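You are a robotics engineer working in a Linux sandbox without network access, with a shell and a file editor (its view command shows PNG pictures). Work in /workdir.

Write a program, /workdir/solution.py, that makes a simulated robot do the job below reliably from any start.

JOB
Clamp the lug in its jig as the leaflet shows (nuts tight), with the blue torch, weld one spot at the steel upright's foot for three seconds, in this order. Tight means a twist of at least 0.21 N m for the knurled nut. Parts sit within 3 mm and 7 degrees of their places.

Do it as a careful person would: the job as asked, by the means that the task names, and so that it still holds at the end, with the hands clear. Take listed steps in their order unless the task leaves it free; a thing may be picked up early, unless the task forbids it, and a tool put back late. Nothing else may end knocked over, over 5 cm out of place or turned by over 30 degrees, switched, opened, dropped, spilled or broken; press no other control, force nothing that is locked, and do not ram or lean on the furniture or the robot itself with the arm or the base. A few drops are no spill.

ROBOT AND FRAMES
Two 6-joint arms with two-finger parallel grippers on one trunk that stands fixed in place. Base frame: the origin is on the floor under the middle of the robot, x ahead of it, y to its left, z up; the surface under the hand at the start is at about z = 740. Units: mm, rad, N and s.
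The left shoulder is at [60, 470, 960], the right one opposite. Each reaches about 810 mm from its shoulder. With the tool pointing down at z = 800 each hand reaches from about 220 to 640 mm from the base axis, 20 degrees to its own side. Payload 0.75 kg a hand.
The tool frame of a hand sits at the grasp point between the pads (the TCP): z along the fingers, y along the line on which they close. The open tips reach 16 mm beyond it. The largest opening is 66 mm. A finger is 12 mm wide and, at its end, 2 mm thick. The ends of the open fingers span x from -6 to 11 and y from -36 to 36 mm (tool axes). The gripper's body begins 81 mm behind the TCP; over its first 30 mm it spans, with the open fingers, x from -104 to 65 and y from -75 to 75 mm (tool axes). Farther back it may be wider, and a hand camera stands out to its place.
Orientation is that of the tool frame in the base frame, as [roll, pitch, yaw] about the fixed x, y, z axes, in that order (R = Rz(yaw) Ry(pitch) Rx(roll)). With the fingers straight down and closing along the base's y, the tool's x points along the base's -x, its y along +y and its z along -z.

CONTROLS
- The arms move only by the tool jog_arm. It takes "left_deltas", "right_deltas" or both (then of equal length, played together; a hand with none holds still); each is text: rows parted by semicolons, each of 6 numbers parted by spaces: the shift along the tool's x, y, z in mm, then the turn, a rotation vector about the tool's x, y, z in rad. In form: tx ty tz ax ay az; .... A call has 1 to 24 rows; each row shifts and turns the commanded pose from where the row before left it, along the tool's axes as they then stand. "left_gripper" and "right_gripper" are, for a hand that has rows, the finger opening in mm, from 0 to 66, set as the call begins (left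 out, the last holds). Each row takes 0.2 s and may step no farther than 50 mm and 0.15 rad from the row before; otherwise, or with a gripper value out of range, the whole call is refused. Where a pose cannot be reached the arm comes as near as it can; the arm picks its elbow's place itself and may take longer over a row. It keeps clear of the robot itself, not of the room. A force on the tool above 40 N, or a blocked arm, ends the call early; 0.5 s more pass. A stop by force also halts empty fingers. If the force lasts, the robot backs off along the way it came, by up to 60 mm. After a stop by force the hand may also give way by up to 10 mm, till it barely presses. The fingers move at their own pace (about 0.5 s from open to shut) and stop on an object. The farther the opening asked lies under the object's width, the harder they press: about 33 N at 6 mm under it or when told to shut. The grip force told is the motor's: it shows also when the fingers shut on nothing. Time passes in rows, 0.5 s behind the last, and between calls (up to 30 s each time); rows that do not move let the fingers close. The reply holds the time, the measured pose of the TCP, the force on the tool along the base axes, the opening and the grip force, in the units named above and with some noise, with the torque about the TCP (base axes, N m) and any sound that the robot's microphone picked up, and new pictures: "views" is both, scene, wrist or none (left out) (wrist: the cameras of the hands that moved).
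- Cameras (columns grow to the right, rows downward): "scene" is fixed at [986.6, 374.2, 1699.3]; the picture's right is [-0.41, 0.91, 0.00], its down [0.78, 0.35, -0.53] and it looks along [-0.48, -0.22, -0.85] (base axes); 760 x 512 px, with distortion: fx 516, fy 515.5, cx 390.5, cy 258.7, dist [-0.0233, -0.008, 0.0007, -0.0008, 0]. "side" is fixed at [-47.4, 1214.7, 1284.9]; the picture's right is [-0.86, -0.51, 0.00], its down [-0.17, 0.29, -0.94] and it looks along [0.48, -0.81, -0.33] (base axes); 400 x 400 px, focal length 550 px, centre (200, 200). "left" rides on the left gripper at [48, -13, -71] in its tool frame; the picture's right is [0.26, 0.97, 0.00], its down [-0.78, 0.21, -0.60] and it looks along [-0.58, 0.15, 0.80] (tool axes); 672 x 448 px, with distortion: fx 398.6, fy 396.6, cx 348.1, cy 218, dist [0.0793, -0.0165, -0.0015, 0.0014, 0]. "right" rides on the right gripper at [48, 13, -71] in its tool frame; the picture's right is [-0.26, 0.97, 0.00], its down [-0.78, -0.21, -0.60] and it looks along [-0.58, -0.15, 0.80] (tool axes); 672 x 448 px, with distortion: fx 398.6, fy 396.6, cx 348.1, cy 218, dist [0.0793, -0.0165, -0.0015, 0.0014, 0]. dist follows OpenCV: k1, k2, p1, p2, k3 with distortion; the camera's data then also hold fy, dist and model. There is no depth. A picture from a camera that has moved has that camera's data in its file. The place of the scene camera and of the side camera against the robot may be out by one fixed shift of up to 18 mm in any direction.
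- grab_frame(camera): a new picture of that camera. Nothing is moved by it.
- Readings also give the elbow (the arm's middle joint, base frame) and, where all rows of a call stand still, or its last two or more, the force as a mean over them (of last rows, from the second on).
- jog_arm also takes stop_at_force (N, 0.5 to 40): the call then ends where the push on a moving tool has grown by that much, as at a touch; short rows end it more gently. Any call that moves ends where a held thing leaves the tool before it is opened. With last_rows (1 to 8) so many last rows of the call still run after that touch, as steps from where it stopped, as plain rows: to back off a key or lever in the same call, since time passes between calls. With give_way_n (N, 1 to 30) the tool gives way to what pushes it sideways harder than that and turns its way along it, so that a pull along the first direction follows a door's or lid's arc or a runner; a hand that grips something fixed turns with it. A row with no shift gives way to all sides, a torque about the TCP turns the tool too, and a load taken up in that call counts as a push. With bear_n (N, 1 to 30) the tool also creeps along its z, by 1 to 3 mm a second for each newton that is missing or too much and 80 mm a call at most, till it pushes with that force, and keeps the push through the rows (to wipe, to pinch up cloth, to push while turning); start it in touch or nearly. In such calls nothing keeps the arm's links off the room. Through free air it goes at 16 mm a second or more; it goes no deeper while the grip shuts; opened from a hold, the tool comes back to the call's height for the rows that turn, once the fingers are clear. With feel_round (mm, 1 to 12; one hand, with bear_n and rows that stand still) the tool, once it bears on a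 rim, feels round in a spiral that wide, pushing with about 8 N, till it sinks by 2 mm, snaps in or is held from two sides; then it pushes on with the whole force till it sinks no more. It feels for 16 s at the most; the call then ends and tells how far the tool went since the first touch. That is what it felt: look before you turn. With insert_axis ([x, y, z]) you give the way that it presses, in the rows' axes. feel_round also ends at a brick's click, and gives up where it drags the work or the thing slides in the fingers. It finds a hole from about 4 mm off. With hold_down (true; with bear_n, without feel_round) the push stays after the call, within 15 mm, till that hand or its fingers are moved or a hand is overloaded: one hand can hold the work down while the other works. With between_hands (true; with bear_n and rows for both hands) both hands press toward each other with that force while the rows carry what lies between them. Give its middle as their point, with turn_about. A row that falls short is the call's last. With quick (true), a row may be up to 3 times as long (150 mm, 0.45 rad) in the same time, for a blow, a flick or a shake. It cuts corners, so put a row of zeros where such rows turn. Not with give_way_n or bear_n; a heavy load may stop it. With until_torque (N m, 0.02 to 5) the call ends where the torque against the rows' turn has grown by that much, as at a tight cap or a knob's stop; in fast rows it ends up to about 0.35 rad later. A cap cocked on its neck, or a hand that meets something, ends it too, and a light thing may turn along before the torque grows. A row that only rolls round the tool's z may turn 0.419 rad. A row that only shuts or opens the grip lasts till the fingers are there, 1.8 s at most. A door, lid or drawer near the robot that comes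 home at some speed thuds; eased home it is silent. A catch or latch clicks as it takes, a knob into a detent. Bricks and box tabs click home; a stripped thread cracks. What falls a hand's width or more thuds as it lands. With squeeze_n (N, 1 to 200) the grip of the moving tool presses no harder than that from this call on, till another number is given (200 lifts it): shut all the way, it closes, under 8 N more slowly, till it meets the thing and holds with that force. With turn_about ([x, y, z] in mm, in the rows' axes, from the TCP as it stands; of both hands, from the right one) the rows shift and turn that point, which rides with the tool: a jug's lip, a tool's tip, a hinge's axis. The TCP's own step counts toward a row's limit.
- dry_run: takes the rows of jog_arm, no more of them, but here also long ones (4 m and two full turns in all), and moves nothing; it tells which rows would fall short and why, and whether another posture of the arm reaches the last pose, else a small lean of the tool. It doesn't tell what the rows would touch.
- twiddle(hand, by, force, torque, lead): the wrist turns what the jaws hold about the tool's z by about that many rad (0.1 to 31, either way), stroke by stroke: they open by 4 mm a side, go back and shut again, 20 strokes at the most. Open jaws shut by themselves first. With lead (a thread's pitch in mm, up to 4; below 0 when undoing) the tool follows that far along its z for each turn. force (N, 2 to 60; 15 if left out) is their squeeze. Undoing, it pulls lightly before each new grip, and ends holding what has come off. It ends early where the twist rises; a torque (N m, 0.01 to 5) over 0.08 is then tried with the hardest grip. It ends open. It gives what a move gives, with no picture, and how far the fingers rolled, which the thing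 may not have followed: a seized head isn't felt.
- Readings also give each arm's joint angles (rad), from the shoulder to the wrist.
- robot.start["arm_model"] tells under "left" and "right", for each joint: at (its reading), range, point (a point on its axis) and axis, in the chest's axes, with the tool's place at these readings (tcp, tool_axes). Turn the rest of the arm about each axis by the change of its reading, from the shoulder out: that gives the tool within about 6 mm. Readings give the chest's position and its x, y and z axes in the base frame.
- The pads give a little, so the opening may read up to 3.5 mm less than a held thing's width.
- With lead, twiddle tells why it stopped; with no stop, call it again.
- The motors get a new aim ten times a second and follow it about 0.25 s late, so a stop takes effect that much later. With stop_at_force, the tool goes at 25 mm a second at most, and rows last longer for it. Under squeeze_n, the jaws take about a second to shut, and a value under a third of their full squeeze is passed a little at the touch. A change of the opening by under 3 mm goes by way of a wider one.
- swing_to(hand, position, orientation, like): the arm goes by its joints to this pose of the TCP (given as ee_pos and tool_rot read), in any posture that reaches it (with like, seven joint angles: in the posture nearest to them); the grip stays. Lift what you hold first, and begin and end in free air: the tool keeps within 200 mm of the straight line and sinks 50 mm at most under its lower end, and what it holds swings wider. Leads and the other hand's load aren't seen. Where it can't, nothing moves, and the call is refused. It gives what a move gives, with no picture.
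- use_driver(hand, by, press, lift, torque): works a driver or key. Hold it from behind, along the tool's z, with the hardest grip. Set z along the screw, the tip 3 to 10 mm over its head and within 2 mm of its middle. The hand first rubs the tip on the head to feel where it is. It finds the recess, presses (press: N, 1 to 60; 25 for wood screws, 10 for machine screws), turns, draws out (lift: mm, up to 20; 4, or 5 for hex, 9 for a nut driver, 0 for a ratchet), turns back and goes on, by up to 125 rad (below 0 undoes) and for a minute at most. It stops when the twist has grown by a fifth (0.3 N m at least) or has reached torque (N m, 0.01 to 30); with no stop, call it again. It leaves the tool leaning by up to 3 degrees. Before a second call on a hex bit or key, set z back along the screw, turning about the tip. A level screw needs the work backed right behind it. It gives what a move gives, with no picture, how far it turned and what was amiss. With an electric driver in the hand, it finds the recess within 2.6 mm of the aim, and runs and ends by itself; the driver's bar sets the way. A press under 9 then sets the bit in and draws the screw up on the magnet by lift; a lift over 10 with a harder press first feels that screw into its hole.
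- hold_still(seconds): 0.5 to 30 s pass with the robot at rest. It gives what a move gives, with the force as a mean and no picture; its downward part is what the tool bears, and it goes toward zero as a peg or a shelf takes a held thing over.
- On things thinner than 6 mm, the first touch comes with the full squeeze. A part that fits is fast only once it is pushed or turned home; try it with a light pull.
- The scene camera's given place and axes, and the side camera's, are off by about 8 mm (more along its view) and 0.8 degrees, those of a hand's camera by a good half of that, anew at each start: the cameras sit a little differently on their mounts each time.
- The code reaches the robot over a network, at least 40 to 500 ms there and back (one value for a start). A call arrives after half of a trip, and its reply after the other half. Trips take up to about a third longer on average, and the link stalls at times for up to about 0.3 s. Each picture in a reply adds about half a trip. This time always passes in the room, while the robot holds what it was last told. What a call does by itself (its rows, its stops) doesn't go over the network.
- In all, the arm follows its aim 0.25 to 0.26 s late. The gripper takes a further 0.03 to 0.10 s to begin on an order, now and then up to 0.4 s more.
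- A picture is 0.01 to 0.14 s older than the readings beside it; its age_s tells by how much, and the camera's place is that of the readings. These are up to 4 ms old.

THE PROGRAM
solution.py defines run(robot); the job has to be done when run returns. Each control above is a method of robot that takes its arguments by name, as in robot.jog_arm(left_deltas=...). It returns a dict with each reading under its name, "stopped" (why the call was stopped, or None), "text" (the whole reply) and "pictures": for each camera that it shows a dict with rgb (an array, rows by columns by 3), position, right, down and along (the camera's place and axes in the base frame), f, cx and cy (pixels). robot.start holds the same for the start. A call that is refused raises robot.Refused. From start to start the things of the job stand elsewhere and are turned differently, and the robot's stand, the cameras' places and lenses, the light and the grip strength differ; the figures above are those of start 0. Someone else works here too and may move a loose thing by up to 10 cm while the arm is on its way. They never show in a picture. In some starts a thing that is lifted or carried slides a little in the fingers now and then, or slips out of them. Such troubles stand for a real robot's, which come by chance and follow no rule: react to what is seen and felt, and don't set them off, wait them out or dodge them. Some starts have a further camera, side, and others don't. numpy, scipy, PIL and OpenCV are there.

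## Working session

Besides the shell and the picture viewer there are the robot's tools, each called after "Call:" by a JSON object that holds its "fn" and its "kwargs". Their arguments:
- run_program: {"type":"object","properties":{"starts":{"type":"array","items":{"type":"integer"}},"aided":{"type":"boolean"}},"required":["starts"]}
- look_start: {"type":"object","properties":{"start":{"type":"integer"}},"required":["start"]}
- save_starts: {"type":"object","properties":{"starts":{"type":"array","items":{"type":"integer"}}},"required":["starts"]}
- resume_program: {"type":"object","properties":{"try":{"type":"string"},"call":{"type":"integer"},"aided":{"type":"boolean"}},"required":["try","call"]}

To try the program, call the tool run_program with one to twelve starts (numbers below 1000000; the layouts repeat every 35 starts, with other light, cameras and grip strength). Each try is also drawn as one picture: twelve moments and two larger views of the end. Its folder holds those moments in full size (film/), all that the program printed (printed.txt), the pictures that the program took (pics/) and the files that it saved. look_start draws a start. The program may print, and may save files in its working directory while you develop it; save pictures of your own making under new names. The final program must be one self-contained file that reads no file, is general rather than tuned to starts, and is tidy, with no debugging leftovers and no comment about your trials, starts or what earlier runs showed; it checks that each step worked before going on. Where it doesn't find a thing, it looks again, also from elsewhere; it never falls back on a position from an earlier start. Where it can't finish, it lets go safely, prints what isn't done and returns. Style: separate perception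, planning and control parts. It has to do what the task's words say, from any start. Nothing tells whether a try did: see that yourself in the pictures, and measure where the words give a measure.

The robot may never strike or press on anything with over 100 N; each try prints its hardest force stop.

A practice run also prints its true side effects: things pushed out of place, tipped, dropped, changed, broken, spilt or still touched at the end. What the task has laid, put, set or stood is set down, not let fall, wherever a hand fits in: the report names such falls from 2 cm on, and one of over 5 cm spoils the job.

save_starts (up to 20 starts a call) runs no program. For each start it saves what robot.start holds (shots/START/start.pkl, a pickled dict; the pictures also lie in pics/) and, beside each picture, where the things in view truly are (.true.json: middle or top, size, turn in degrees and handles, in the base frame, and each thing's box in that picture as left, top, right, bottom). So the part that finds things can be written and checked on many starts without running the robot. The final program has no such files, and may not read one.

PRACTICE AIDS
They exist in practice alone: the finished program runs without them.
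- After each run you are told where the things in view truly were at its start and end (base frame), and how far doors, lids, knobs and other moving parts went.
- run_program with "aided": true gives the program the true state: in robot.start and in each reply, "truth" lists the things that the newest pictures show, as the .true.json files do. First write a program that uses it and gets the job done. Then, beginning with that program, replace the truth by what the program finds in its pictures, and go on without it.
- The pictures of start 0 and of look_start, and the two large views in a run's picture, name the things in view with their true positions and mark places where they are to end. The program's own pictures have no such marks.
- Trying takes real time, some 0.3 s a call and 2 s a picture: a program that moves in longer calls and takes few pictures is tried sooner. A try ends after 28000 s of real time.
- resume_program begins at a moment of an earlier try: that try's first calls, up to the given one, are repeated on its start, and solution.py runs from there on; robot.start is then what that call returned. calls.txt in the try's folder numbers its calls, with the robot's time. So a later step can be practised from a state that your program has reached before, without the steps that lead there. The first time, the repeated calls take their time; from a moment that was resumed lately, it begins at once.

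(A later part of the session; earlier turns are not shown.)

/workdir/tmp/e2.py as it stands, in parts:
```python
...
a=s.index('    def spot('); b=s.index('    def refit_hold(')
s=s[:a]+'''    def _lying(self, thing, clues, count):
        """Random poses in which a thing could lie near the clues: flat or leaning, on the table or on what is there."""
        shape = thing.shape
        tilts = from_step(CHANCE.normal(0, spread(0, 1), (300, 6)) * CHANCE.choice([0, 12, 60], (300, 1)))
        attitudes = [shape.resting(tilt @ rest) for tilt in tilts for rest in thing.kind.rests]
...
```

Call:
{"fn": "run_program", "kwargs": {"starts": [1400,1403,1406,1409,1412,1415,1418,1421,1424,1427,1430,1433], "aided": false}}

```text
start 1400: the program ran to its end; ended at 1956 s after 996 calls; force stops 0; side effects: none; picture: runs/044_start1400/film.png
truly, at the start (base frame, mm): slotted plate middle [460.0, 435.0, 764.0], turned -123.0 degrees; steel upright middle [572.0, 434.0, 785.0], turned -33.0 degrees; gusset middle [540.0, 383.0, 771.0], turned -123.0 degrees; strap clamp middle [386.0, 138.0, 746.0], turned -137.0 degrees; gusset middle [508.0, 333.0, 771.0], turned -123.0 degrees; strap clamp middle [567.0, 190.0, 746.0], turned 117.0 degrees; knurled nut middle [424.0, -169.0, 749.0], turned -5.0 degrees; knurled nut middle [399.0, -455.0, 749.0], turned -101.0 degrees; blue torch middle [515.0, -261.0, 796.0], turned -90.0 degrees; slotted board middle [502.0, 408.0, 750.0], turned -123.0 degrees; blue torch trigger middle [515.0, -260.0, 835.0], slid to -0.0 (shut 0.0, open 5.0)
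truly, at the end (base frame, mm): slotted plate middle [495.0, 20.0, 764.0], turned 0.0 degrees; steel upright middle [496.0, 14.0, 796.0], turned 0.0 degrees; gusset middle [470.0, 33.0, 782.0], turned 0.0 degrees; strap clamp middle [572.0, 20.0, 774.0], turned 3.0 degrees; gusset middle [520.0, 33.0, 782.0], turned 1.0 degrees; strap clamp middle [418.0, 20.0, 774.0], turned 180.0 degrees; knurled nut middle [422.0, 20.0, 789.0], turned 11.0 degrees; knurled nut middle [568.0, 20.0, 789.0], turned -28.0 degrees; blue torch middle [516.0, -262.0, 796.0], turned -90.0 degrees; slotted board middle [500.0, 408.0, 750.0], turned -123.0 degrees; blue torch trigger middle [516.0, -262.0, 835.0], slid to -0.0 (shut 0.0, open 5.0); blue torch hose middle [665.0, -414.0, 756.0]
truly, parts that move: blue torch trigger slides from 0 (shut) to 5 (open) mm: -0 at the start, -0 to 5.1 on the way, -0 at the end; tack welder switch turns from 0 (shut) to 90 (open) degrees: 90 at the start, 90 to 90 on the way, 90 at the end
Done: seat the plate.
Trouble: the clamp slipped out of the fingers.
Done: seat the far clamp.
Done: seat the near clamp.
The nut met a twist of 0.42 N m in 4 hard strokes.
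Done: tighten the far nut.
The nut met a twist of 0.39 N m in 4 hard strokes.
Done: tighten the near nut.
Done: seat the upright.
Done: seat the far gusset.
Done: seat the near gusset.
Done: look the parts over.
Done: reseat the upright if it has shifted.
Done: reseat the far gusset if it has shifted.
Done: reseat the near gusset if it has shifted.
The nozzle is 16 mm from the corner.
The trigger was held for 3.3 s.
Done: weld the spot and put the torch back.

start 1403: the program ran to its end; ended at 2249 s after 1101 calls; force stops 0; side effects: none; picture: runs/044_start1403/film.png
truly, at the start (base frame, mm): slotted plate middle [493.0, 375.0, 764.0], turned -82.0 degrees; steel upright middle [579.0, 447.0, 785.0], turned 8.0 degrees; gusset middle [588.0, 388.0, 771.0], turned -82.0 degrees; strap clamp middle [416.0, 175.0, 746.0], turned -29.0 degrees; gusset middle [596.0, 328.0, 771.0], turned -82.0 degrees; strap clamp middle [586.0, 111.0, 746.0], turned -24.0 degrees; knurled nut middle [351.0, -180.0, 749.0], turned 107.0 degrees; knurled nut middle [356.0, -412.0, 749.0], turned 103.0 degrees; blue torch middle [515.0, -311.0, 796.0], turned -90.0 degrees; blue torch trigger middle [515.0, -310.0, 835.0], slid to -0.0 (shut 0.0, open 5.0)
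truly, at the end (base frame, mm): slotted plate middle [495.0, -30.0, 764.0], turned 0.0 degrees; steel upright middle [495.0, -37.0, 796.0], turned 180.0 degrees; gusset middle [471.0, -17.0, 782.0], turned 0.0 degrees; strap clamp middle [572.0, -30.0, 774.0], turned 1.0 degrees; gusset middle [520.0, -17.0, 782.0], turned 0.0 degrees; strap clamp middle [418.0, -30.0, 774.0], turned 180.0 degrees; knurled nut middle [568.0, -30.0, 789.0], turned -29.0 degrees; knurled nut middle [422.0, -30.0, 789.0], turned -76.0 degrees; blue torch middle [515.0, -308.0, 796.0], turned -90.0 degrees; blue torch trigger middle [515.0, -308.0, 835.0], slid to -0.0 (shut 0.0, open 5.0); slotted board middle [542.0, 381.0, 750.0], turned -82.0 degrees; blue torch hose middle [665.0, -462.0, 756.0]
truly, parts that move: blue torch trigger slides from 0 (shut) to 5 (open) mm: -0 at the start, -0 to 5.1 on the way, -0 at the end; tack welder switch turns from 0 (shut) to 90 (open) degrees: 90 at the start, 90 to 90 on the way, 90 at the end
Done: seat the plate.
Done: seat the far clamp.
Done: seat the near clamp.
Trouble: the nut has moved.
The nut met a twist of 0.37 N m in 4 hard strokes.
Done: tighten the far nut.
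The nut met a twist of 0.44 N m in 4 hard strokes.
Done: tighten the near nut.
Done: seat the upright.
Done: seat the far gusset.
Done: seat the near gusset.
Done: look the parts over.
Done: reseat the upright if it has shifted.
Done: reseat the far gusset if it has shifted.
Done: reseat the near gusset if it has shifted.
The nozzle is 16 mm from the corner.
The trigger was held for 3.2 s.
Done: weld the spot and put the torch back.

start 1406: the program ran to its end; ended at 1999 s after 967 calls; force stops 0; side effects: none; picture: runs/044_start1406/film.png
truly, at the start (base frame, mm): slotted plate middle [484.0, 395.0, 764.0], turned -89.0 degrees; steel upright middle [577.0, 458.0, 785.0], turned 1.0 degrees; gusset middle [580.0, 398.0, 771.0], turned -89.0 degrees; strap clamp middle [398.0, 182.0, 746.0], turned 28.0 degrees; gusset middle [581.0, 338.0, 771.0], turned -89.0 degrees; strap clamp middle [578.0, 183.0, 746.0], turned -6.0 degrees; knurled nut middle [335.0, -316.0, 749.0], turned 113.0 degrees; knurled nut middle [405.0, -465.0, 749.0], turned -58.0 degrees; blue torch middle [515.0, -261.0, 796.0], turned -90.0 degrees; blue torch trigger middle [515.0, -260.0, 835.0], slid to -0.0 (shut 0.0, open 5.0)
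truly, at the end (base frame, mm): slotted plate middle [495.0, 20.0, 764.0], turned 0.0 degrees; steel upright middle [495.0, 13.0, 796.0], turned 0.0 degrees; gusset middle [471.0, 32.0, 782.0], turned 0.0 degrees; strap clamp middle [572.0, 20.0, 774.0], turned 3.0 degrees; gusset middle [520.0, 32.0, 782.0], turned 0.0 degrees; strap clamp middle [418.0, 20.0, 774.0], turned 180.0 degrees; knurled nut middle [422.0, 20.0, 789.0], turned -27.0 degrees; knurled nut middle [568.0, 20.0, 789.0], turned 4.0 degrees; blue torch middle [516.0, -263.0, 796.0], turned -90.0 degrees; blue torch trigger middle [516.0, -262.0, 835.0], slid to -0.0 (shut 0.0, open 5.0); slotted board middle [534.0, 397.0, 750.0], turned -89.0 degrees; blue torch hose middle [665.0, -415.0, 756.0]
truly, parts that move: blue torch trigger slides from 0 (shut) to 5 (open) mm: -0 at the start, -0 to 5.1 on the way, -0 at the end; tack welder switch turns from 0 (shut) to 90 (open) degrees: 90 at the start, 90 to 90 on the way, 90 at the end
Done: seat the plate.
Done: seat the far clamp.
Done: seat the near clamp.
The nut met a twist of 0.32 N m in 4 hard strokes.
Done: tighten the far nut.
The nut met a twist of 0.42 N m in 6 hard strokes.
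Done: tighten the near nut.
Done: seat the upright.
Done: seat the far gusset.
Done: seat the near gusset.
Done: look the parts over.
Done: reseat the upright if it has shifted.
Done: reseat the far gusset if it has shifted.
Done: reseat the near gusset if it has shifted.
The nozzle is 14 mm from the corner.
The trigger was held for 3.2 s.
Done: weld the spot and put the torch back.

start 1409: the program ran to its end; ended at 2380 s after 1092 calls; force stops 0; side effects: none; picture: runs/044_start1409/film.png
truly, at the start (base frame, mm): slotted plate middle [491.0, 432.0, 764.0], turned -121.0 degrees; steel upright middle [603.0, 435.0, 785.0], turned -31.0 degrees; gusset middle [573.0, 383.0, 771.0], turned -121.0 degrees; strap clamp middle [456.0, 208.0, 746.0], turned -33.0 degrees; gusset middle [543.0, 331.0, 771.0], turned -121.0 degrees; strap clamp middle [535.0, 187.0, 746.0], turned 109.0 degrees; knurled nut middle [400.0, -100.0, 749.0], turned -173.0 degrees; knurled nut middle [430.0, -233.0, 749.0], turned -32.0 degrees; blue torch middle [565.0, -261.0, 796.0], turned -90.0 degrees; blue torch trigger middle [565.0, -260.0, 835.0], slid to -0.0 (shut 0.0, open 5.0); slotted board middle [534.0, 406.0, 750.0], turned -121.0 degrees
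truly, at the end (base frame, mm): slotted plate middle [545.0, 20.0, 764.0], turned 0.0 degrees; steel upright middle [545.0, 14.0, 796.0], turned 0.0 degrees; gusset middle [520.0, 33.0, 782.0], turned 0.0 degrees; strap clamp middle [468.0, 21.0, 774.0], turned -180.0 degrees; gusset middle [570.0, 33.0, 782.0], turned 0.0 degrees; strap clamp middle [622.0, 20.0, 774.0], turned 0.0 degrees; knurled nut middle [618.0, 20.0, 789.0], turned -176.0 degrees; knurled nut middle [472.0, 20.0, 789.0], turned 16.0 degrees; blue torch middle [566.0, -259.0, 796.0], turned -90.0 degrees; slotted board middle [535.0, 406.0, 750.0], turned -120.0 degrees; blue torch trigger middle [566.0, -258.0, 835.0], slid to -0.0 (shut 0.0, open 5.0)
truly, parts that move: blue torch trigger slides from 0 (shut) to 5 (open) mm: -0 at the start, -0 to 5.1 on the way, -0 at the end; tack welder switch turns from 0 (shut) to 90 (open) degrees: 90 at the start, 90 to 90 on the way, 90 at the end
Done: seat the plate.
Done: seat the far clamp.
Done: seat the near clamp.
The nut met a twist of 0.41 N m in 4 hard strokes.
Done: tighten the far nut.
The nut met a twist of 0.40 N m in 4 hard strokes.
Done: tighten the near nut.
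Done: seat the upright.
Trouble: the gusset does not go down onto its place.
Done: seat the far gusset.
Done: seat the near gusset.
Done: look the parts over.
Done: reseat the upright if it has shifted.
Done: reseat the far gusset if it has shifted.
Done: reseat the near gusset if it has shifted.
The nozzle is 16 mm from the corner.
The trigger was held for 3.2 s.
Done: weld the spot and put the torch back.

start 1412: the program ran to its end; ended at 2202 s after 1120 calls; force stops 0; side effects: none; picture: runs/044_start1412/film.png
truly, at the start (base frame, mm): slotted plate middle [499.0, 420.0, 764.0], turned -67.0 degrees; steel upright middle [563.0, 513.0, 785.0], turned 23.0 degrees; gusset middle [587.0, 458.0, 771.0], turned -67.0 degrees; strap clamp middle [411.0, 142.0, 746.0], turned -154.0 degrees; gusset middle [611.0, 403.0, 771.0], turned -67.0 degrees; strap clamp middle [496.0, 170.0, 746.0], turned -167.0 degrees; knurled nut middle [428.0, -226.0, 749.0], turned -136.0 degrees; knurled nut middle [415.0, -431.0, 749.0], turned 110.0 degrees; blue torch middle [565.0, -261.0, 796.0], turned -90.0 degrees; blue torch trigger middle [565.0, -260.0, 835.0], slid to -0.0 (shut 0.0, open 5.0)
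truly, at the end (base frame, mm): slotted plate middle [545.0, 20.0, 764.0], turned 0.0 degrees; steel upright middle [546.0, 14.0, 796.0], turned 0.0 degrees; gusset middle [520.0, 33.0, 782.0], turned 0.0 degrees; strap clamp middle [622.0, 20.0, 774.0], turned 3.0 degrees; gusset middle [571.0, 33.0, 782.0], turned 0.0 degrees; strap clamp middle [468.0, 20.0, 774.0], turned -180.0 degrees; knurled nut middle [472.0, 20.0, 789.0], turned -13.0 degrees; knurled nut middle [618.0, 20.0, 789.0], turned 65.0 degrees; blue torch middle [566.0, -261.0, 796.0], turned -90.0 degrees; slotted board middle [544.0, 440.0, 750.0], turned -67.0 degrees; blue torch trigger middle [566.0, -260.0, 835.0], slid to -0.0 (shut 0.0, open 5.0)
truly, parts that move: blue torch trigger slides from 0 (shut) to 5 (open) mm: -0 at the start, -0 to 5 on the way, -0 at the end; tack welder switch turns from 0 (shut) to 90 (open) degrees: 90 at the start, 90 to 90 on the way, 90 at the end
Done: seat the plate.
Done: seat the far clamp.
Done: seat the near clamp.
The nut met a twist of 0.31 N m in 4 hard strokes.
Done: tighten the far nut.
The nut met a twist of 0.33 N m in 4 hard strokes.
Done: tighten the near nut.
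Done: seat the upright.
Done: seat the far gusset.
Done: seat the near gusset.
Done: look the parts over.
Done: reseat the upright if it has shifted.
Done: reseat the far gusset if it has shifted.
Done: reseat the near gusset if it has shifted.
The nozzle is 16 mm from the corner.
The trigger was held for 3.4 s.
Done: weld the spot and put the torch back.

start 1415: the program ran to its end; ended at 1944 s after 936 calls; force stops 0; side effects: none; picture: runs/044_start1415/film.png
truly, at the start (base frame, mm): slotted plate middle [487.0, 386.0, 764.0], turned -128.0 degrees; steel upright middle [599.0, 375.0, 785.0], turned -38.0 degrees; gusset middle [563.0, 327.0, 771.0], turned -128.0 degrees; strap clamp middle [443.0, 100.0, 746.0], turned 16.0 degrees; gusset middle [526.0, 280.0, 771.0], turned -128.0 degrees; strap clamp middle [393.0, 178.0, 746.0], turned 152.0 degrees; knurled nut middle [324.0, -182.0, 749.0], turned 122.0 degrees; knurled nut middle [298.0, -504.0, 749.0], turned 61.0 degrees; blue torch middle [465.0, -311.0, 796.0], turned -90.0 degrees; blue torch trigger middle [465.0, -310.0, 835.0], slid to -0.0 (shut 0.0, open 5.0); slotted board middle [526.0, 355.0, 750.0], turned -128.0 degrees; blue torch hose middle [619.0, -461.0, 756.0]
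truly, at the end (base frame, mm): slotted plate middle [445.0, -30.0, 764.0], turned 0.0 degrees; steel upright middle [445.0, -36.0, 796.0], turned 1.0 degrees; gusset middle [420.0, -18.0, 782.0], turned 0.0 degrees; strap clamp middle [522.0, -31.0, 774.0], turned 3.0 degrees; gusset middle [470.0, -17.0, 782.0], turned 0.0 degrees; strap clamp middle [369.0, -30.0, 774.0], turned 177.0 degrees; knurled nut middle [372.0, -30.0, 789.0], turned -19.0 degrees; knurled nut middle [518.0, -30.0, 789.0], turned -104.0 degrees; blue torch middle [466.0, -310.0, 796.0], turned -90.0 degrees; blue torch trigger middle [466.0, -310.0, 835.0], slid to -0.0 (shut 0.0, open 5.0); slotted board middle [525.0, 355.0, 750.0], turned -128.0 degrees; blue torch hose middle [615.0, -463.0, 756.0]
truly, parts that move: blue torch trigger slides from 0 (shut) to 5 (open) mm: -0 at the start, -0 to 5.1 on the way, -0 at the end; tack welder switch turns from 0 (shut) to 90 (open) degrees: 90 at the start, 90 to 90 on the way, 90 at the end
Done: seat the plate.
Done: seat the far clamp.
Done: seat the near clamp.
The nut met a twist of 0.38 N m in 4 hard strokes.
Done: tighten the far nut.
The nut met a twist of 0.54 N m in 4 hard strokes.
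Done: tighten the near nut.
Done: seat the upright.
Done: seat the far gusset.
Done: seat the near gusset.
Done: look the parts over.
Done: reseat the upright if it has shifted.
Done: reseat the far gusset if it has shifted.
Done: reseat the near gusset if it has shifted.
The nozzle is 16 mm from the corner.
The trigger was held for 3.4 s.
Done: weld the spot and put the torch back.

start 1418: the program ran to its end; ended at 1908 s after 996 calls; force stops 0; side effects: none; picture: runs/044_start1418/film.png
truly, at the start (base frame, mm): slotted plate middle [524.0, 405.0, 764.0], turned -111.0 degrees; steel upright middle [634.0, 427.0, 785.0], turned -21.0 degrees; gusset middle [613.0, 371.0, 771.0], turned -111.0 degrees; strap clamp middle [391.0, 125.0, 746.0], turned 69.0 degrees; gusset middle [592.0, 315.0, 771.0], turned -111.0 degrees; strap clamp middle [425.0, 204.0, 746.0], turned 87.0 degrees; knurled nut middle [367.0, -402.0, 749.0], turned 6.0 degrees; knurled nut middle [503.0, -497.0, 749.0], turned -102.0 degrees; blue torch middle [515.0, -310.0, 796.0], turned -90.0 degrees; blue torch trigger middle [515.0, -310.0, 835.0], slid to -0.0 (shut 0.0, open 5.0)
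truly, at the end (base frame, mm): slotted plate middle [495.0, -30.0, 764.0], turned 0.0 degrees; steel upright middle [495.0, -36.0, 796.0], turned 0.0 degrees; gusset middle [470.0, -17.0, 782.0], turned 0.0 degrees; strap clamp middle [572.0, -29.0, 774.0], turned 0.0 degrees; gusset middle [520.0, -17.0, 782.0], turned 0.0 degrees; strap clamp middle [418.0, -30.0, 774.0], turned 179.0 degrees; knurled nut middle [568.0, -30.0, 789.0], turned 121.0 degrees; knurled nut middle [422.0, -30.0, 789.0], turned -61.0 degrees; blue torch middle [514.0, -310.0, 796.0], turned -90.0 degrees; blue torch trigger middle [514.0, -309.0, 835.0], slid to -0.0 (shut 0.0, open 5.0); slotted board middle [570.0, 387.0, 750.0], turned -110.0 degrees; blue torch hose middle [667.0, -462.0, 756.0]
truly, parts that move: blue torch trigger slides from 0 (shut) to 5 (open) mm: -0 at the start, -0 to 5 on the way, -0 at the end; tack welder switch turns from 0 (shut) to 90 (open) degrees: 90 at the start, 90 to 90 on the way, 90 at the end
Done: seat the plate.
Done: seat the far clamp.
Done: seat the near clamp.
The nut met a twist of 0.42 N m in 4 hard strokes.
Done: tighten the far nut.
The nut met a twist of 0.43 N m in 4 hard strokes.
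Done: tighten the near nut.
Done: seat the upright.
Done: seat the far gusset.
Trouble: the gusset does not show in the fingers.
Done: seat the near gusset.
Done: look the parts over.
Done: reseat the upright if it has shifted.
Done: reseat the far gusset if it has shifted.
Done: reseat the near gusset if it has shifted.
The nozzle is 17 mm from the corner.
The trigger was held for 3.5 s.
Done: weld the spot and put the torch back.

start 1421: the program ran to its end; ended at 1898 s after 918 calls; force stops 0; side effects: none; picture: runs/044_start1421/film.png
truly, at the start (base frame, mm): slotted plate middle [352.0, 358.0, 764.0], turned -103.0 degrees; steel upright middle [458.0, 395.0, 785.0], turned -13.0 degrees; gusset middle [445.0, 336.0, 771.0], turned -103.0 degrees; strap clamp middle [498.0, 180.0, 746.0], turned 38.0 degrees; gusset middle [431.0, 278.0, 771.0], turned -103.0 degrees; strap clamp middle [651.0, 129.0, 746.0], turned -80.0 degrees; knurled nut middle [284.0, -279.0, 749.0], turned 171.0 degrees; knurled nut middle [438.0, -459.0, 749.0], turned -109.0 degrees; blue torch middle [465.0, -261.0, 796.0], turned -90.0 degrees; blue torch trigger middle [465.0, -260.0, 835.0], slid to -0.0 (shut 0.0, open 5.0); slotted board middle [400.0, 347.0, 750.0], turned -103.0 degrees
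truly, at the end (base frame, mm): slotted plate middle [445.0, 20.0, 764.0], turned 0.0 degrees; steel upright middle [445.0, 14.0, 796.0], turned 180.0 degrees; gusset middle [470.0, 33.0, 782.0], turned 1.0 degrees; strap clamp middle [522.0, 20.0, 774.0], turned 0.0 degrees; gusset middle [420.0, 33.0, 782.0], turned 1.0 degrees; strap clamp middle [368.0, 20.0, 774.0], turned -180.0 degrees; knurled nut middle [518.0, 20.0, 789.0], turned 27.0 degrees; knurled nut middle [372.0, 20.0, 789.0], turned 177.0 degrees; blue torch middle [465.0, -261.0, 796.0], turned -90.0 degrees; slotted board middle [401.0, 347.0, 750.0], turned -103.0 degrees; blue torch trigger middle [465.0, -260.0, 835.0], slid to -0.0 (shut 0.0, open 5.0); blue torch hose middle [614.0, -414.0, 756.0]
truly, parts that move: blue torch trigger slides from 0 (shut) to 5 (open) mm: -0 at the start, -0 to 5.1 on the way, -0 at the end; tack welder switch turns from 0 (shut) to 90 (open) degrees: 90 at the start, 90 to 90 on the way, 90 at the end
Done: seat the plate.
Done: seat the far clamp.
Trouble: the clamp has moved.
Done: seat the near clamp.
The nut met a twist of 0.44 N m in 4 hard strokes.
Done: tighten the far nut.
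The nut met a twist of 0.49 N m in 4 hard strokes.
Done: tighten the near nut.
Done: seat the upright.
Done: seat the far gusset.
Done: seat the near gusset.
Done: look the parts over.
Done: reseat the upright if it has shifted.
Done: reseat the far gusset if it has shifted.
Done: reseat the near gusset if it has shifted.
The nozzle is 15 mm from the corner.
The trigger was held for 3.2 s.
Done: weld the spot and put the torch back.

start 1424: the program ran to its end; ended at 1829 s after 942 calls; force stops 0; side effects: none; picture: runs/044_start1424/film.png
truly, at the start (base frame, mm): slotted plate middle [464.0, 417.0, 764.0], turned -128.0 degrees; steel upright middle [576.0, 406.0, 785.0], turned -38.0 degrees; gusset middle [540.0, 358.0, 771.0], turned -128.0 degrees; strap clamp middle [297.0, 185.0, 746.0], turned -121.0 degrees; gusset middle [504.0, 311.0, 771.0], turned -128.0 degrees; strap clamp middle [618.0, 120.0, 746.0], turned -82.0 degrees; knurled nut middle [309.0, -225.0, 749.0], turned -104.0 degrees; knurled nut middle [374.0, -434.0, 749.0], turned 29.0 degrees; blue torch middle [465.0, -311.0, 796.0], turned -90.0 degrees; blue torch trigger middle [465.0, -310.0, 835.0], slid to -0.0 (shut 0.0, open 5.0); slotted board middle [504.0, 386.0, 750.0], turned -128.0 degrees
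truly, at the end (base frame, mm): slotted plate middle [445.0, -30.0, 764.0], turned 0.0 degrees; steel upright middle [445.0, -36.0, 796.0], turned 0.0 degrees; gusset middle [420.0, -17.0, 782.0], turned 0.0 degrees; strap clamp middle [522.0, -30.0, 774.0], turned 0.0 degrees; gusset middle [470.0, -17.0, 782.0], turned 0.0 degrees; strap clamp middle [368.0, -30.0, 774.0], turned 179.0 degrees; knurled nut middle [372.0, -30.0, 789.0], turned 102.0 degrees; knurled nut middle [518.0, -30.0, 789.0], turned 82.0 degrees; blue torch middle [464.0, -311.0, 796.0], turned -90.0 degrees; blue torch trigger middle [464.0, -311.0, 835.0], slid to -0.0 (shut 0.0, open 5.0); slotted board middle [503.0, 386.0, 750.0], turned -128.0 degrees; blue torch hose middle [615.0, -463.0, 756.0]
truly, parts that move: blue torch trigger slides from 0 (shut) to 5 (open) mm: -0 at the start, -0 to 5.1 on the way, -0 at the end; tack welder switch turns from 0 (shut) to 90 (open) degrees: 90 at the start, 90 to 90 on the way, 90 at the end
Trouble: the plate slipped out of the fingers.
Done: seat the plate.
Done: seat the far clamp.
Done: seat the near clamp.
The nut met a twist of 0.49 N m in 4 hard strokes.
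Done: tighten the far nut.
The nut met a twist of 0.47 N m in 4 hard strokes.
Done: tighten the near nut.
Done: seat the upright.
Done: seat the far gusset.
Done: seat the near gusset.
Done: look the parts over.
Done: reseat the upright if it has shifted.
Done: reseat the far gusset if it has shifted.
Done: reseat the near gusset if it has shifted.
The nozzle is 15 mm from the corner.
The trigger was held for 3.3 s.
Done: weld the spot and put the torch back.

start 1427: the program ran to its end; ended at 1958 s after 933 calls; force stops 0; side effects: none; picture: runs/044_start1427/film.png
truly, at the start (base frame, mm): slotted plate middle [418.0, 413.0, 764.0], turned -123.0 degrees; steel upright middle [531.0, 412.0, 785.0], turned -33.0 degrees; gusset middle [499.0, 361.0, 771.0], turned -123.0 degrees; strap clamp middle [434.0, 163.0, 746.0], turned 78.0 degrees; gusset middle [466.0, 311.0, 771.0], turned -123.0 degrees; strap clamp middle [501.0, 149.0, 746.0], turned 128.0 degrees; knurled nut middle [342.0, -344.0, 749.0], turned 104.0 degrees; knurled nut middle [403.0, -310.0, 749.0], turned -47.0 degrees; blue torch middle [515.0, -311.0, 796.0], turned -90.0 degrees; blue torch trigger middle [515.0, -310.0, 835.0], slid to -0.0 (shut 0.0, open 5.0)
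truly, at the end (base frame, mm): slotted plate middle [495.0, -30.0, 764.0], turned 0.0 degrees; steel upright middle [496.0, -35.0, 796.0], turned 0.0 degrees; gusset middle [470.0, -17.0, 783.0], turned 0.0 degrees; strap clamp middle [571.0, -30.0, 774.0], turned -1.0 degrees; gusset middle [521.0, -17.0, 783.0], turned 0.0 degrees; strap clamp middle [418.0, -30.0, 774.0], turned -180.0 degrees; knurled nut middle [568.0, -30.0, 789.0], turned 171.0 degrees; knurled nut middle [422.0, -30.0, 789.0], turned -38.0 degrees; blue torch middle [516.0, -309.0, 796.0], turned -91.0 degrees; slotted board middle [460.0, 386.0, 750.0], turned -123.0 degrees; blue torch trigger middle [516.0, -309.0, 835.0], slid to -0.0 (shut 0.0, open 5.0); blue torch hose middle [664.0, -463.0, 756.0]
truly, parts that move: blue torch trigger slides from 0 (shut) to 5 (open) mm: -0 at the start, -0 to 5 on the way, -0 at the end; tack welder switch turns from 0 (shut) to 90 (open) degrees: 90 at the start, 90 to 90 on the way, 90 at the end
Done: seat the plate.
Done: seat the far clamp.
Done: seat the near clamp.
The nut met a twist of 0.36 N m in 4 hard strokes.
Done: tighten the far nut.
The nut met a twist of 0.38 N m in 4 hard strokes.
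Done: tighten the near nut.
Done: seat the upright.
Done: seat the far gusset.
Done: seat the near gusset.
Done: look the parts over.
Done: reseat the upright if it has shifted.
Done: reseat the far gusset if it has shifted.
Done: reseat the near gusset if it has shifted.
The nozzle is 15 mm from the corner.
The trigger was held for 3.3 s.
Done: weld the spot and put the torch back.

start 1430: the program ran to its end; ended at 2069 s after 1112 calls; force stops 0; side effects: none; picture: runs/044_start1430/film.png
truly, at the start (base frame, mm): slotted plate middle [500.0, 375.0, 764.0], turned -72.0 degrees; steel upright middle [572.0, 462.0, 785.0], turned 18.0 degrees; gusset middle [591.0, 405.0, 771.0], turned -72.0 degrees; strap clamp middle [415.0, 84.0, 746.0], turned -120.0 degrees; gusset middle [610.0, 348.0, 771.0], turned -72.0 degrees; strap clamp middle [533.0, 94.0, 746.0], turned 177.0 degrees; knurled nut middle [426.0, -425.0, 749.0], turned 174.0 degrees; knurled nut middle [586.0, -480.0, 749.0], turned -62.0 degrees; blue torch middle [515.0, -311.0, 796.0], turned -90.0 degrees; blue torch trigger middle [515.0, -310.0, 835.0], slid to -0.0 (shut 0.0, open 5.0); slotted board middle [548.0, 391.0, 750.0], turned -72.0 degrees
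truly, at the end (base frame, mm): slotted plate middle [495.0, -30.0, 764.0], turned 0.0 degrees; steel upright middle [495.0, -36.0, 796.0], turned 0.0 degrees; gusset middle [470.0, -17.0, 782.0], turned 0.0 degrees; strap clamp middle [572.0, -30.0, 774.0], turned -1.0 degrees; gusset middle [520.0, -17.0, 782.0], turned 0.0 degrees; strap clamp middle [418.0, -30.0, 774.0], turned 180.0 degrees; knurled nut middle [568.0, -30.0, 789.0], turned -158.0 degrees; knurled nut middle [422.0, -30.0, 789.0], turned -38.0 degrees; blue torch middle [515.0, -309.0, 796.0], turned -90.0 degrees; blue torch trigger middle [515.0, -308.0, 835.0], slid to -0.0 (shut 0.0, open 5.0); slotted board middle [548.0, 391.0, 750.0], turned -71.0 degrees; blue torch hose middle [665.0, -463.0, 756.0]
truly, parts that move: blue torch trigger slides from 0 (shut) to 5 (open) mm: -0 at the start, -0 to 5.1 on the way, -0 at the end; tack welder switch turns from 0 (shut) to 90 (open) degrees: 90 at the start, 90 to 90 on the way, 90 at the end
Done: seat the plate.
Done: seat the far clamp.
Done: seat the near clamp.
The nut met a twist of 0.47 N m in 4 hard strokes.
Done: tighten the far nut.
The nut met a twist of 0.49 N m in 4 hard strokes.
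Done: tighten the near nut.
Done: seat the upright.
Done: seat the far gusset.
Done: seat the near gusset.
Done: look the parts over.
Done: reseat the upright if it has shifted.
Done: reseat the far gusset if it has shifted.
Done: reseat the near gusset if it has shifted.
The nozzle is 18 mm from the corner.
The trigger was held for 3.2 s.
Done: weld the spot and put the torch back.

start 1433: the program ran to its end; ended at 1952 s after 943 calls; force stops 0; side effects: none; picture: runs/044_start1433/film.png
truly, at the start (base frame, mm): slotted plate middle [389.0, 427.0, 764.0], turned -104.0 degrees; steel upright middle [496.0, 463.0, 785.0], turned -14.0 degrees; gusset middle [482.0, 404.0, 771.0], turned -104.0 degrees; strap clamp middle [490.0, 197.0, 746.0], turned 57.0 degrees; gusset middle [468.0, 346.0, 771.0], turned -104.0 degrees; strap clamp middle [611.0, 202.0, 746.0], turned 57.0 degrees; knurled nut middle [365.0, -273.0, 749.0], turned -19.0 degrees; knurled nut middle [417.0, -446.0, 749.0], turned 160.0 degrees; blue torch middle [515.0, -260.0, 796.0], turned -90.0 degrees; blue torch trigger middle [515.0, -260.0, 835.0], slid to -0.0 (shut 0.0, open 5.0); slotted board middle [438.0, 415.0, 750.0], turned -104.0 degrees
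truly, at the end (base frame, mm): slotted plate middle [495.0, 20.0, 764.0], turned 0.0 degrees; steel upright middle [495.0, 14.0, 796.0], turned 0.0 degrees; gusset middle [470.0, 33.0, 782.0], turned 1.0 degrees; strap clamp middle [572.0, 20.0, 774.0], turned 3.0 degrees; gusset middle [520.0, 33.0, 782.0], turned 1.0 degrees; strap clamp middle [418.0, 20.0, 774.0], turned -180.0 degrees; knurled nut middle [568.0, 20.0, 789.0], turned -152.0 degrees; knurled nut middle [422.0, 20.0, 789.0], turned -110.0 degrees; blue torch middle [515.0, -263.0, 796.0], turned -91.0 degrees; slotted board middle [437.0, 416.0, 750.0], turned -104.0 degrees; blue torch trigger middle [515.0, -262.0, 835.0], slid to -0.0 (shut 0.0, open 5.0); blue torch hose middle [664.0, -414.0, 756.0]
truly, parts that move: blue torch trigger slides from 0 (shut) to 5 (open) mm: -0 at the start, -0 to 5.1 on the way, -0 at the end; tack welder switch turns from 0 (shut) to 90 (open) degrees: 90 at the start, 90 to 90 on the way, 90 at the end
Done: seat the plate.
Done: seat the far clamp.
Done: seat the near clamp.
The nut met a twist of 0.43 N m in 4 hard strokes.
Done: tighten the far nut.
The nut met a twist of 0.40 N m in 4 hard strokes.
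Done: tighten the near nut.
Done: seat the upright.
Done: seat the far gusset.
Done: seat the near gusset.
Done: look the parts over.
Done: reseat the upright if it has shifted.
Done: reseat the far gusset if it has shifted.
Done: reseat the near gusset if it has shifted.
The nozzle is 17 mm from the corner.
The trigger was held for 3.2 s.
Done: weld the spot and put the torch back.
```

```bash
cd /workdir; ls runs/044_start1430 runs/044_start1430/film; ls runs/044_start1430/pics | tail -8; tail -12 runs/044_start1430/calls.txt | cut -c1-150
```

```text
runs/044_start1430:
calls.txt
film
film.png
pics
printed.txt
solution.py

runs/044_start1430/film:
00_0s.png
01_80s.png
02_177s.png
03_324s.png
04_589s.png
05_816s.png
06_966s.png
07_1326s.png
08_1694s.png
09_1896s.png
10_1913s.png
11_2069s.png
994_left.json
994_left.png
996_right.json
996_right.png
998_left.json
998_left.png
999_right.json
999_right.png
1101 2044.5 s jog_arm
1102 2044.6 s grab_frame
1103 2050.2 s jog_arm
1104 2055.6 s jog_arm
1105 2058.0 s jog_arm
1106 2058.1 s grab_frame
1107 2059.6 s swing_to
1108 2060.4 s swing_to
1109 2061.4 s jog_arm
1110 2063.8 s jog_arm
1111 2064.7 s jog_arm
1112 2068.5 s jog_arm
```

View /workdir/runs/044_start1430/film.png

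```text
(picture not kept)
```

```bash
cd /workdir; cat > tmp/beads.py <<'EOF'
import glob,os,cv2,numpy as np
R=os.environ['R']; ims=[]
for d in sorted(glob.glob(f'runs/{R}_start*')):
    f=max(glob.glob(d+'/pics/*_right.png'),key=lambda f:int(os.path.basename(f).split('_')[0]))
    im=cv2.imread(f)[0:270,130:550]; im=np.uint8(255*(im/255.)**0.7)
    cv2.putText(im,d.split('start')[1],(5,260),0,0.6,(0,255,255),1); ims.append(im)
while len(ims)%3: ims.append(ims[0]*0)
cv2.imwrite('tmp/a.png',np.vstack([np.hstack(ims[k:k+3]) for k in range(0,len(ims),3)]))
EOF
R=044 python3 - < tmp/beads.py
```

```text
(no output)
```

View /workdir/tmp/a.png

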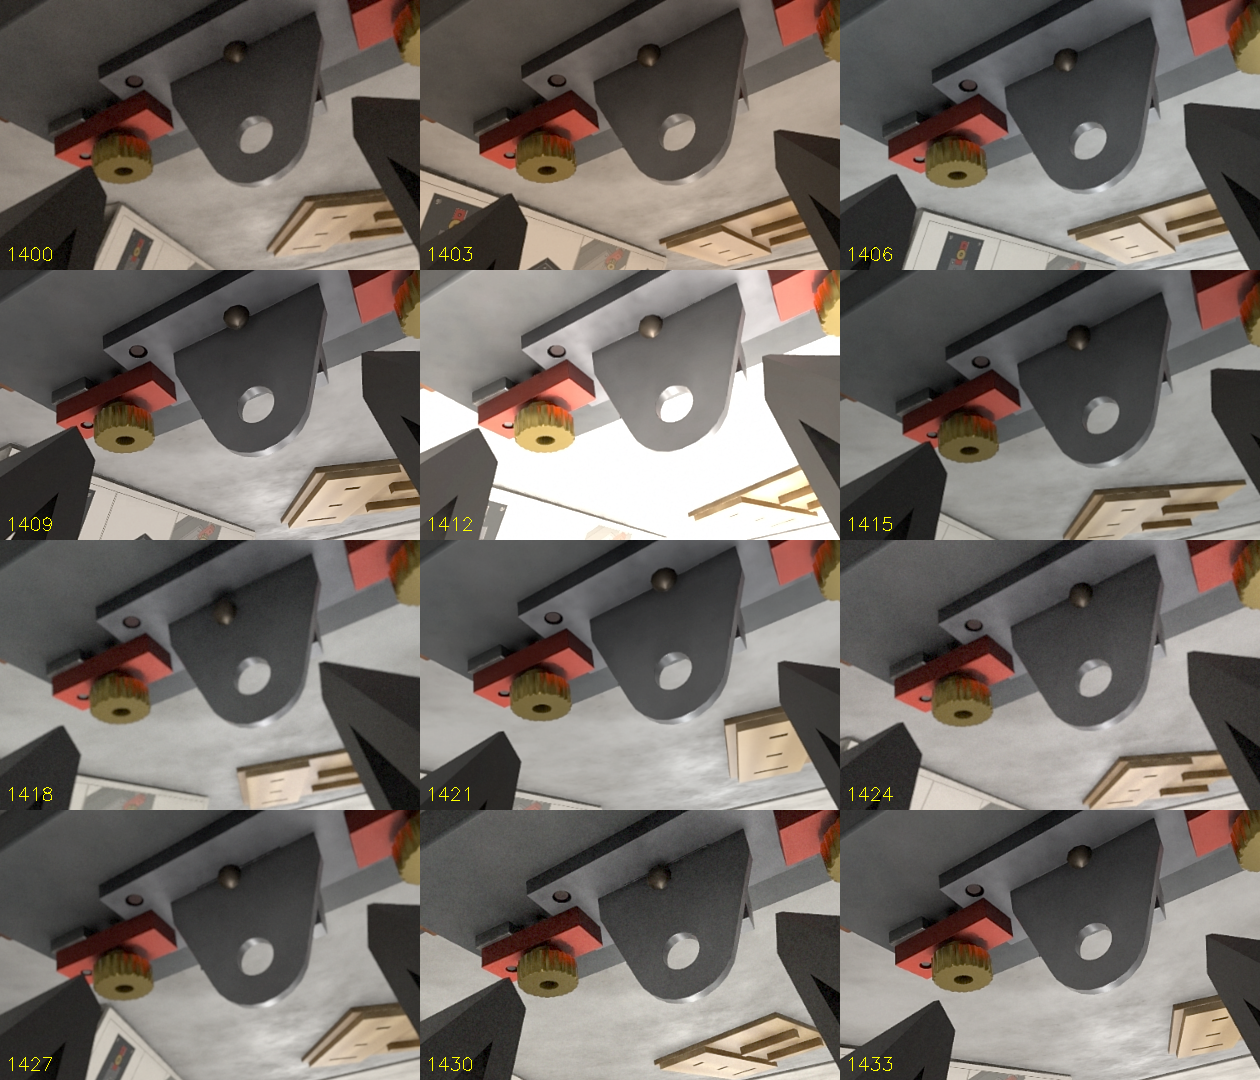

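```bash
cd /workdir; for d in runs/04[0-3]_start*; do grep " nozzle " $d/printed.txt | tail -2 | tr '\n' ' ' | cut -c1-130; echo; done | grep nozzle
```

```text
901 nozzle [ 1.62 -7.72 10.63] turned 2.2 910 nozzle [-1.67 -9.75 9.49] 
859 nozzle [-1.05 -7.02 11.09] turned 0.6 868 nozzle [-3.29 -7.55 8.26] 
1270 nozzle [ 0.5 -7.94 11.79] turned 1.0 1279 nozzle [ 1.08 -6.56 12.57] 
1121 nozzle [-1.75 -9. 11.62] turned 0.6 1129 nozzle [-2.39 -9.78 13.57] 
930 nozzle [-2.08 -9.99 10.7 ] turned 0.4 938 nozzle [ -4.72 -10.06 8.24] 
886 nozzle [-1.23 -8.29 10.32] turned 0.9 894 nozzle [-4.09 -9.07 11.78] 
1074 nozzle [-1.42 -8.26 9.74] turned 0.4 1083 nozzle [-2.33 -6.93 10.83] 
1087 nozzle [-0.17 -8.74 10.41] turned 0.6 1099 nozzle [-2.72 -9.91 9.58] 
1088 nozzle [-3.3 -8.94 9.25] turned 1.8 1099 nozzle [ -6.86 -11.42 7.27] 
1037 nozzle [ 2.41 -7.73 11.14] turned 0.7 1045 nozzle [ 0.85 -8.09 12.03] 
1051 nozzle [-1.8 -9.45 11.79] turned 0.5 1062 nozzle [ -5.38 -10.7 11.13] 
430 nozzle [-2.46 -7.89 10.04] turned 0.2 440 nozzle [-1.97 -5.97 10.87] 
442 nozzle [-4.12 -9.64 8.43] turned 3.6 452 nozzle [-3.44 -7.72 7.17] 
445 nozzle [-1.53 -7.71 10.39] turned 0.5 453 nozzle [-1.89 -6.29 11.42] 
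469 nozzle [-1.35 -8.06 10.56] turned 0.8 481 nozzle [-3.97 -7. 8.34] 
444 nozzle [-3.69 -9.62 10.3 ] turned 0.7 455 nozzle [-3.37 -7.31 11.09] 
532 nozzle [-2.39 -7.9 8.43] turned 0.4 539 nozzle [-4.92 -7.47 6.32] 
```

```bash
cd /workdir; tail -75 runs/044_start1430/calls.txt | awk '{printf "%s:%s:%s ", $1,$2,substr($4,1,1)}'; echo; ls runs/044_start1430/pics | grep png | sort -n | tail -32 | tr '\n' ' '; cat runs/044_start1430/pics/999_right.json | head -c 600
```

```text
1038:1940.8:j 1039:1942.2:j 1040:1943.8:j 1041:1943.9:g 1042:1946.8:j 1043:1946.9:g 1044:1949.2:j 1045:1954.6:j 1046:1960.0:j 1047:1962.2:j 1048:1962.3:g 1049:1962.5:g 1050:1966.2:j 1051:1966.2:g 1052:1966.4:g 1053:1969.9:j 1054:1970.0:g 1055:1970.2:g 1056:1973.0:j 1057:1973.1:g 1058:1973.3:g 1059:1977.6:j 1060:1977.7:g 1061:1977.9:g 1062:1981.4:j 1063:1981.5:g 1064:1981.7:g 1065:1984.4:j 1066:1986.4:j 1067:1988.2:j 1068:1989.3:j 1069:1990.1:j 1070:1991.3:j 1071:1993.3:j 1072:1994.3:j 1073:1996.4:j 1074:1998.0:j 1075:2003.4:j 1076:2008.8:j 1077:2009.8:j 1078:2011.4:j 1079:2014.8:j 1080:2016.6:j 1081:2018.2:j 1082:2019.8:j 1083:2025.1:j 1084:2025.2:g 1085:2025.3:g 1086:2029.0:j 1087:2029.1:g 1088:2029.3:g 1089:2031.6:j 1090:2031.7:g 1091:2031.9:g 1092:2034.5:j 1093:2034.6:g 1094:2034.8:g 1095:2037.0:j 1096:2037.1:g 1097:2037.3:g 1098:2039.3:j 1099:2041.0:j 1100:2043.5:j 1101:2044.5:j 1102:2044.6:g 1103:2050.2:j 1104:2055.6:j 1105:2058.0:j 1106:2058.1:g 1107:2059.6:s 1108:2060.4:s 1109:2061.4:j 1110:2063.8:j 1111:2064.7:j 1112:2068.5:j 
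1084_scene.png 1086_scene.png 1088_scene.png 1090_scene.png 1092_right.png 1094_right.png 1106_right.png 1108_right.png 1113_right.png 1114_left.png 1116_right.png 1117_left.png 1119_right.png 1120_left.png 1122_right.png 1123_left.png 1125_right.png 1126_left.png 1128_right.png 1129_left.png 1150_right.png 1151_left.png 1153_right.png 1154_left.png 1156_right.png 1157_left.png 1159_right.png 1160_left.png 1162_right.png 1163_left.png 1168_right.png 1172_right.png {"position": [310.1, -113.9, 920.2], "right": [-0.3136, 0.9453, 0.0897], "down": [0.4098, 0.0495, 0.9109], "along": [0.8566, 0.3224, -0.4029], "f": 398.6, "cx": 348.1, "cy": 218.0, "fy": 396.6, "dist": [0.0793, -0.0165, -0.0015, 0.0014, 0], "model": "radial", "age_s": 0.091}
```

```bash
cd /workdir; python3 -c "
import cv2,numpy as np
d='runs/044_start1430/pics/'
I=[np.uint8(255*(cv2.imread(d+n+'.png')/255.)**0.7) for n in ('1122_right','1123_left','1128_right','1129_left')]
cv2.imwrite('tmp/a.png',np.vstack([np.hstack(I[:2]),np.hstack(I[2:])]))"; diff <(grep -v DBG src_bak_041/j_job.py) <(grep -v DBG src/j_job.py) | head -120
```

```text
133,135c133,138
<         view = self.look_from(arm, within_reach(arm, shift(z=30) @ backed(planned @ approach, 70)))
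<         if not self.bench.locate(view, thing, 12) or apart(planned, thing.place)[1] > 25:
<             raise Trouble(f"the {kind.name} has moved")
---
> 
>         def locate(view, span):
>             if not self.bench.locate(view, thing, span) or apart(planned, thing.place)[1] > 25:
>                 raise Trouble(f"the {kind.name} has moved")
> 
>         locate(self.look_from(arm, within_reach(arm, shift(z=30) @ backed(planned @ approach, 70))), 12)
137,138c140
<         if not self.bench.locate(arm.view(), thing, 4) or apart(planned, thing.place)[1] > 25:
<             raise Trouble(f"the {kind.name} has moved")
---
>         locate(arm.view(), np.clip(1.3 * apart(planned, thing.place)[0], 4, 10))
144a147,148
>         if np.linalg.norm(miss[:3]) > 5.5:
>             raise Trouble(f"the hand does not get down to the {kind.name}")
155c159
<         if not shown(self.bench.watch(views, anchors, learn=learn), thing, least=0.52):
---
>         if belied(self.bench.watch(views, anchors, learn=learn), thing, 0.52):
157c161
<             if not shown(self.bench.watch(views, anchors, learn=False), thing, least=0.4):
---
>             if belied(self.bench.watch(views, anchors, learn=False), thing, 0.4):
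231,232c235,239
<         arms = self.bring(move, kind.entry + 25, kind.aside, True)
<         self.lower(arms, self.bench.fixed, move.goal, kind.entry, kind.caught, kind.depth, kind.aside)
---
>         arms, seat = self.bring(move, kind.entry + 25, kind.aside, True), canted(move.goal, kind, -move.cant)
>         self.lower(arms, self.bench.fixed, move.goal, kind.entry, kind.caught + move.cant / 7, kind.depth, kind.aside)
>         if move.cant:
>             arm.right_up(5 + move.cant / 5)
>             thing.rest_at(seat)
239,240c246,247
<         thing.rest_at(pose((x, y, z if kind is NUT else move.goal[2, 3]), move.goal[:3, :3]))
<         if not self.bench.confirm(self.views(*arms), thing, move.goal):
---
>         thing.rest_at(pose((x, y, z if kind is NUT else seat[2, 3]), seat[:3, :3]))
>         if not self.bench.confirm(self.views(*arms), thing, seat):
301c308
<         """Turn a nut with long strokes, a good way farther than it seems to need. The light grip slips once it is down."""
---
>         """Turn a nut with long strokes, well farther than it seems to need. The light grip slips once it is down."""
317,322c324,327
<         idle, firm = (stroke(0) + stroke(0)) / 2, 0
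<         for _ in range(24):
<             firm += max(stroke(HARD) - idle) > TIGHT
<             if firm == 4:
<                 break
<         if not firm:
---
>         idle, twists = (stroke(0) + stroke(0)) / 2, []
>         while len(twists) < 24 and sum(twist > TIGHT for twist in twists) < 4:
>             twists.append(max(stroke(HARD) - idle))
>         if max(twists) <= TIGHT:
323a329
>         print(f"The nut met a twist of {max(twists):.2f} N m in {len(twists)} hard strokes.")
362a369
>                 print(f"The trigger was held for {arm.time - began:.1f} s.")
383c390,391
<             if abs(np.linalg.norm((torch.place @ NOZZLE)[:3, 3] - CORNER) - STANDOFF) > 5.5:
---
>             standoff = np.linalg.norm((torch.place @ NOZZLE)[:3, 3] - CORNER)
>             if abs(standoff - STANDOFF) > 5.5:
384a393
>             print(f"The nozzle is {standoff:.0f} mm from the corner.")
464a474
>                 print(f"Trouble: {trouble}.")
473,474c483
<         fitting = [(f"tighten a {kind.name}" if kind is NUT else f"seat a {kind.name}",
<                     functools.partial(self.install, kind, seat)) for kind, seat in LEAFLET]
---
>         fitting = [(name, functools.partial(self.install, kind, seat)) for name, kind, seat in LEAFLET]
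```

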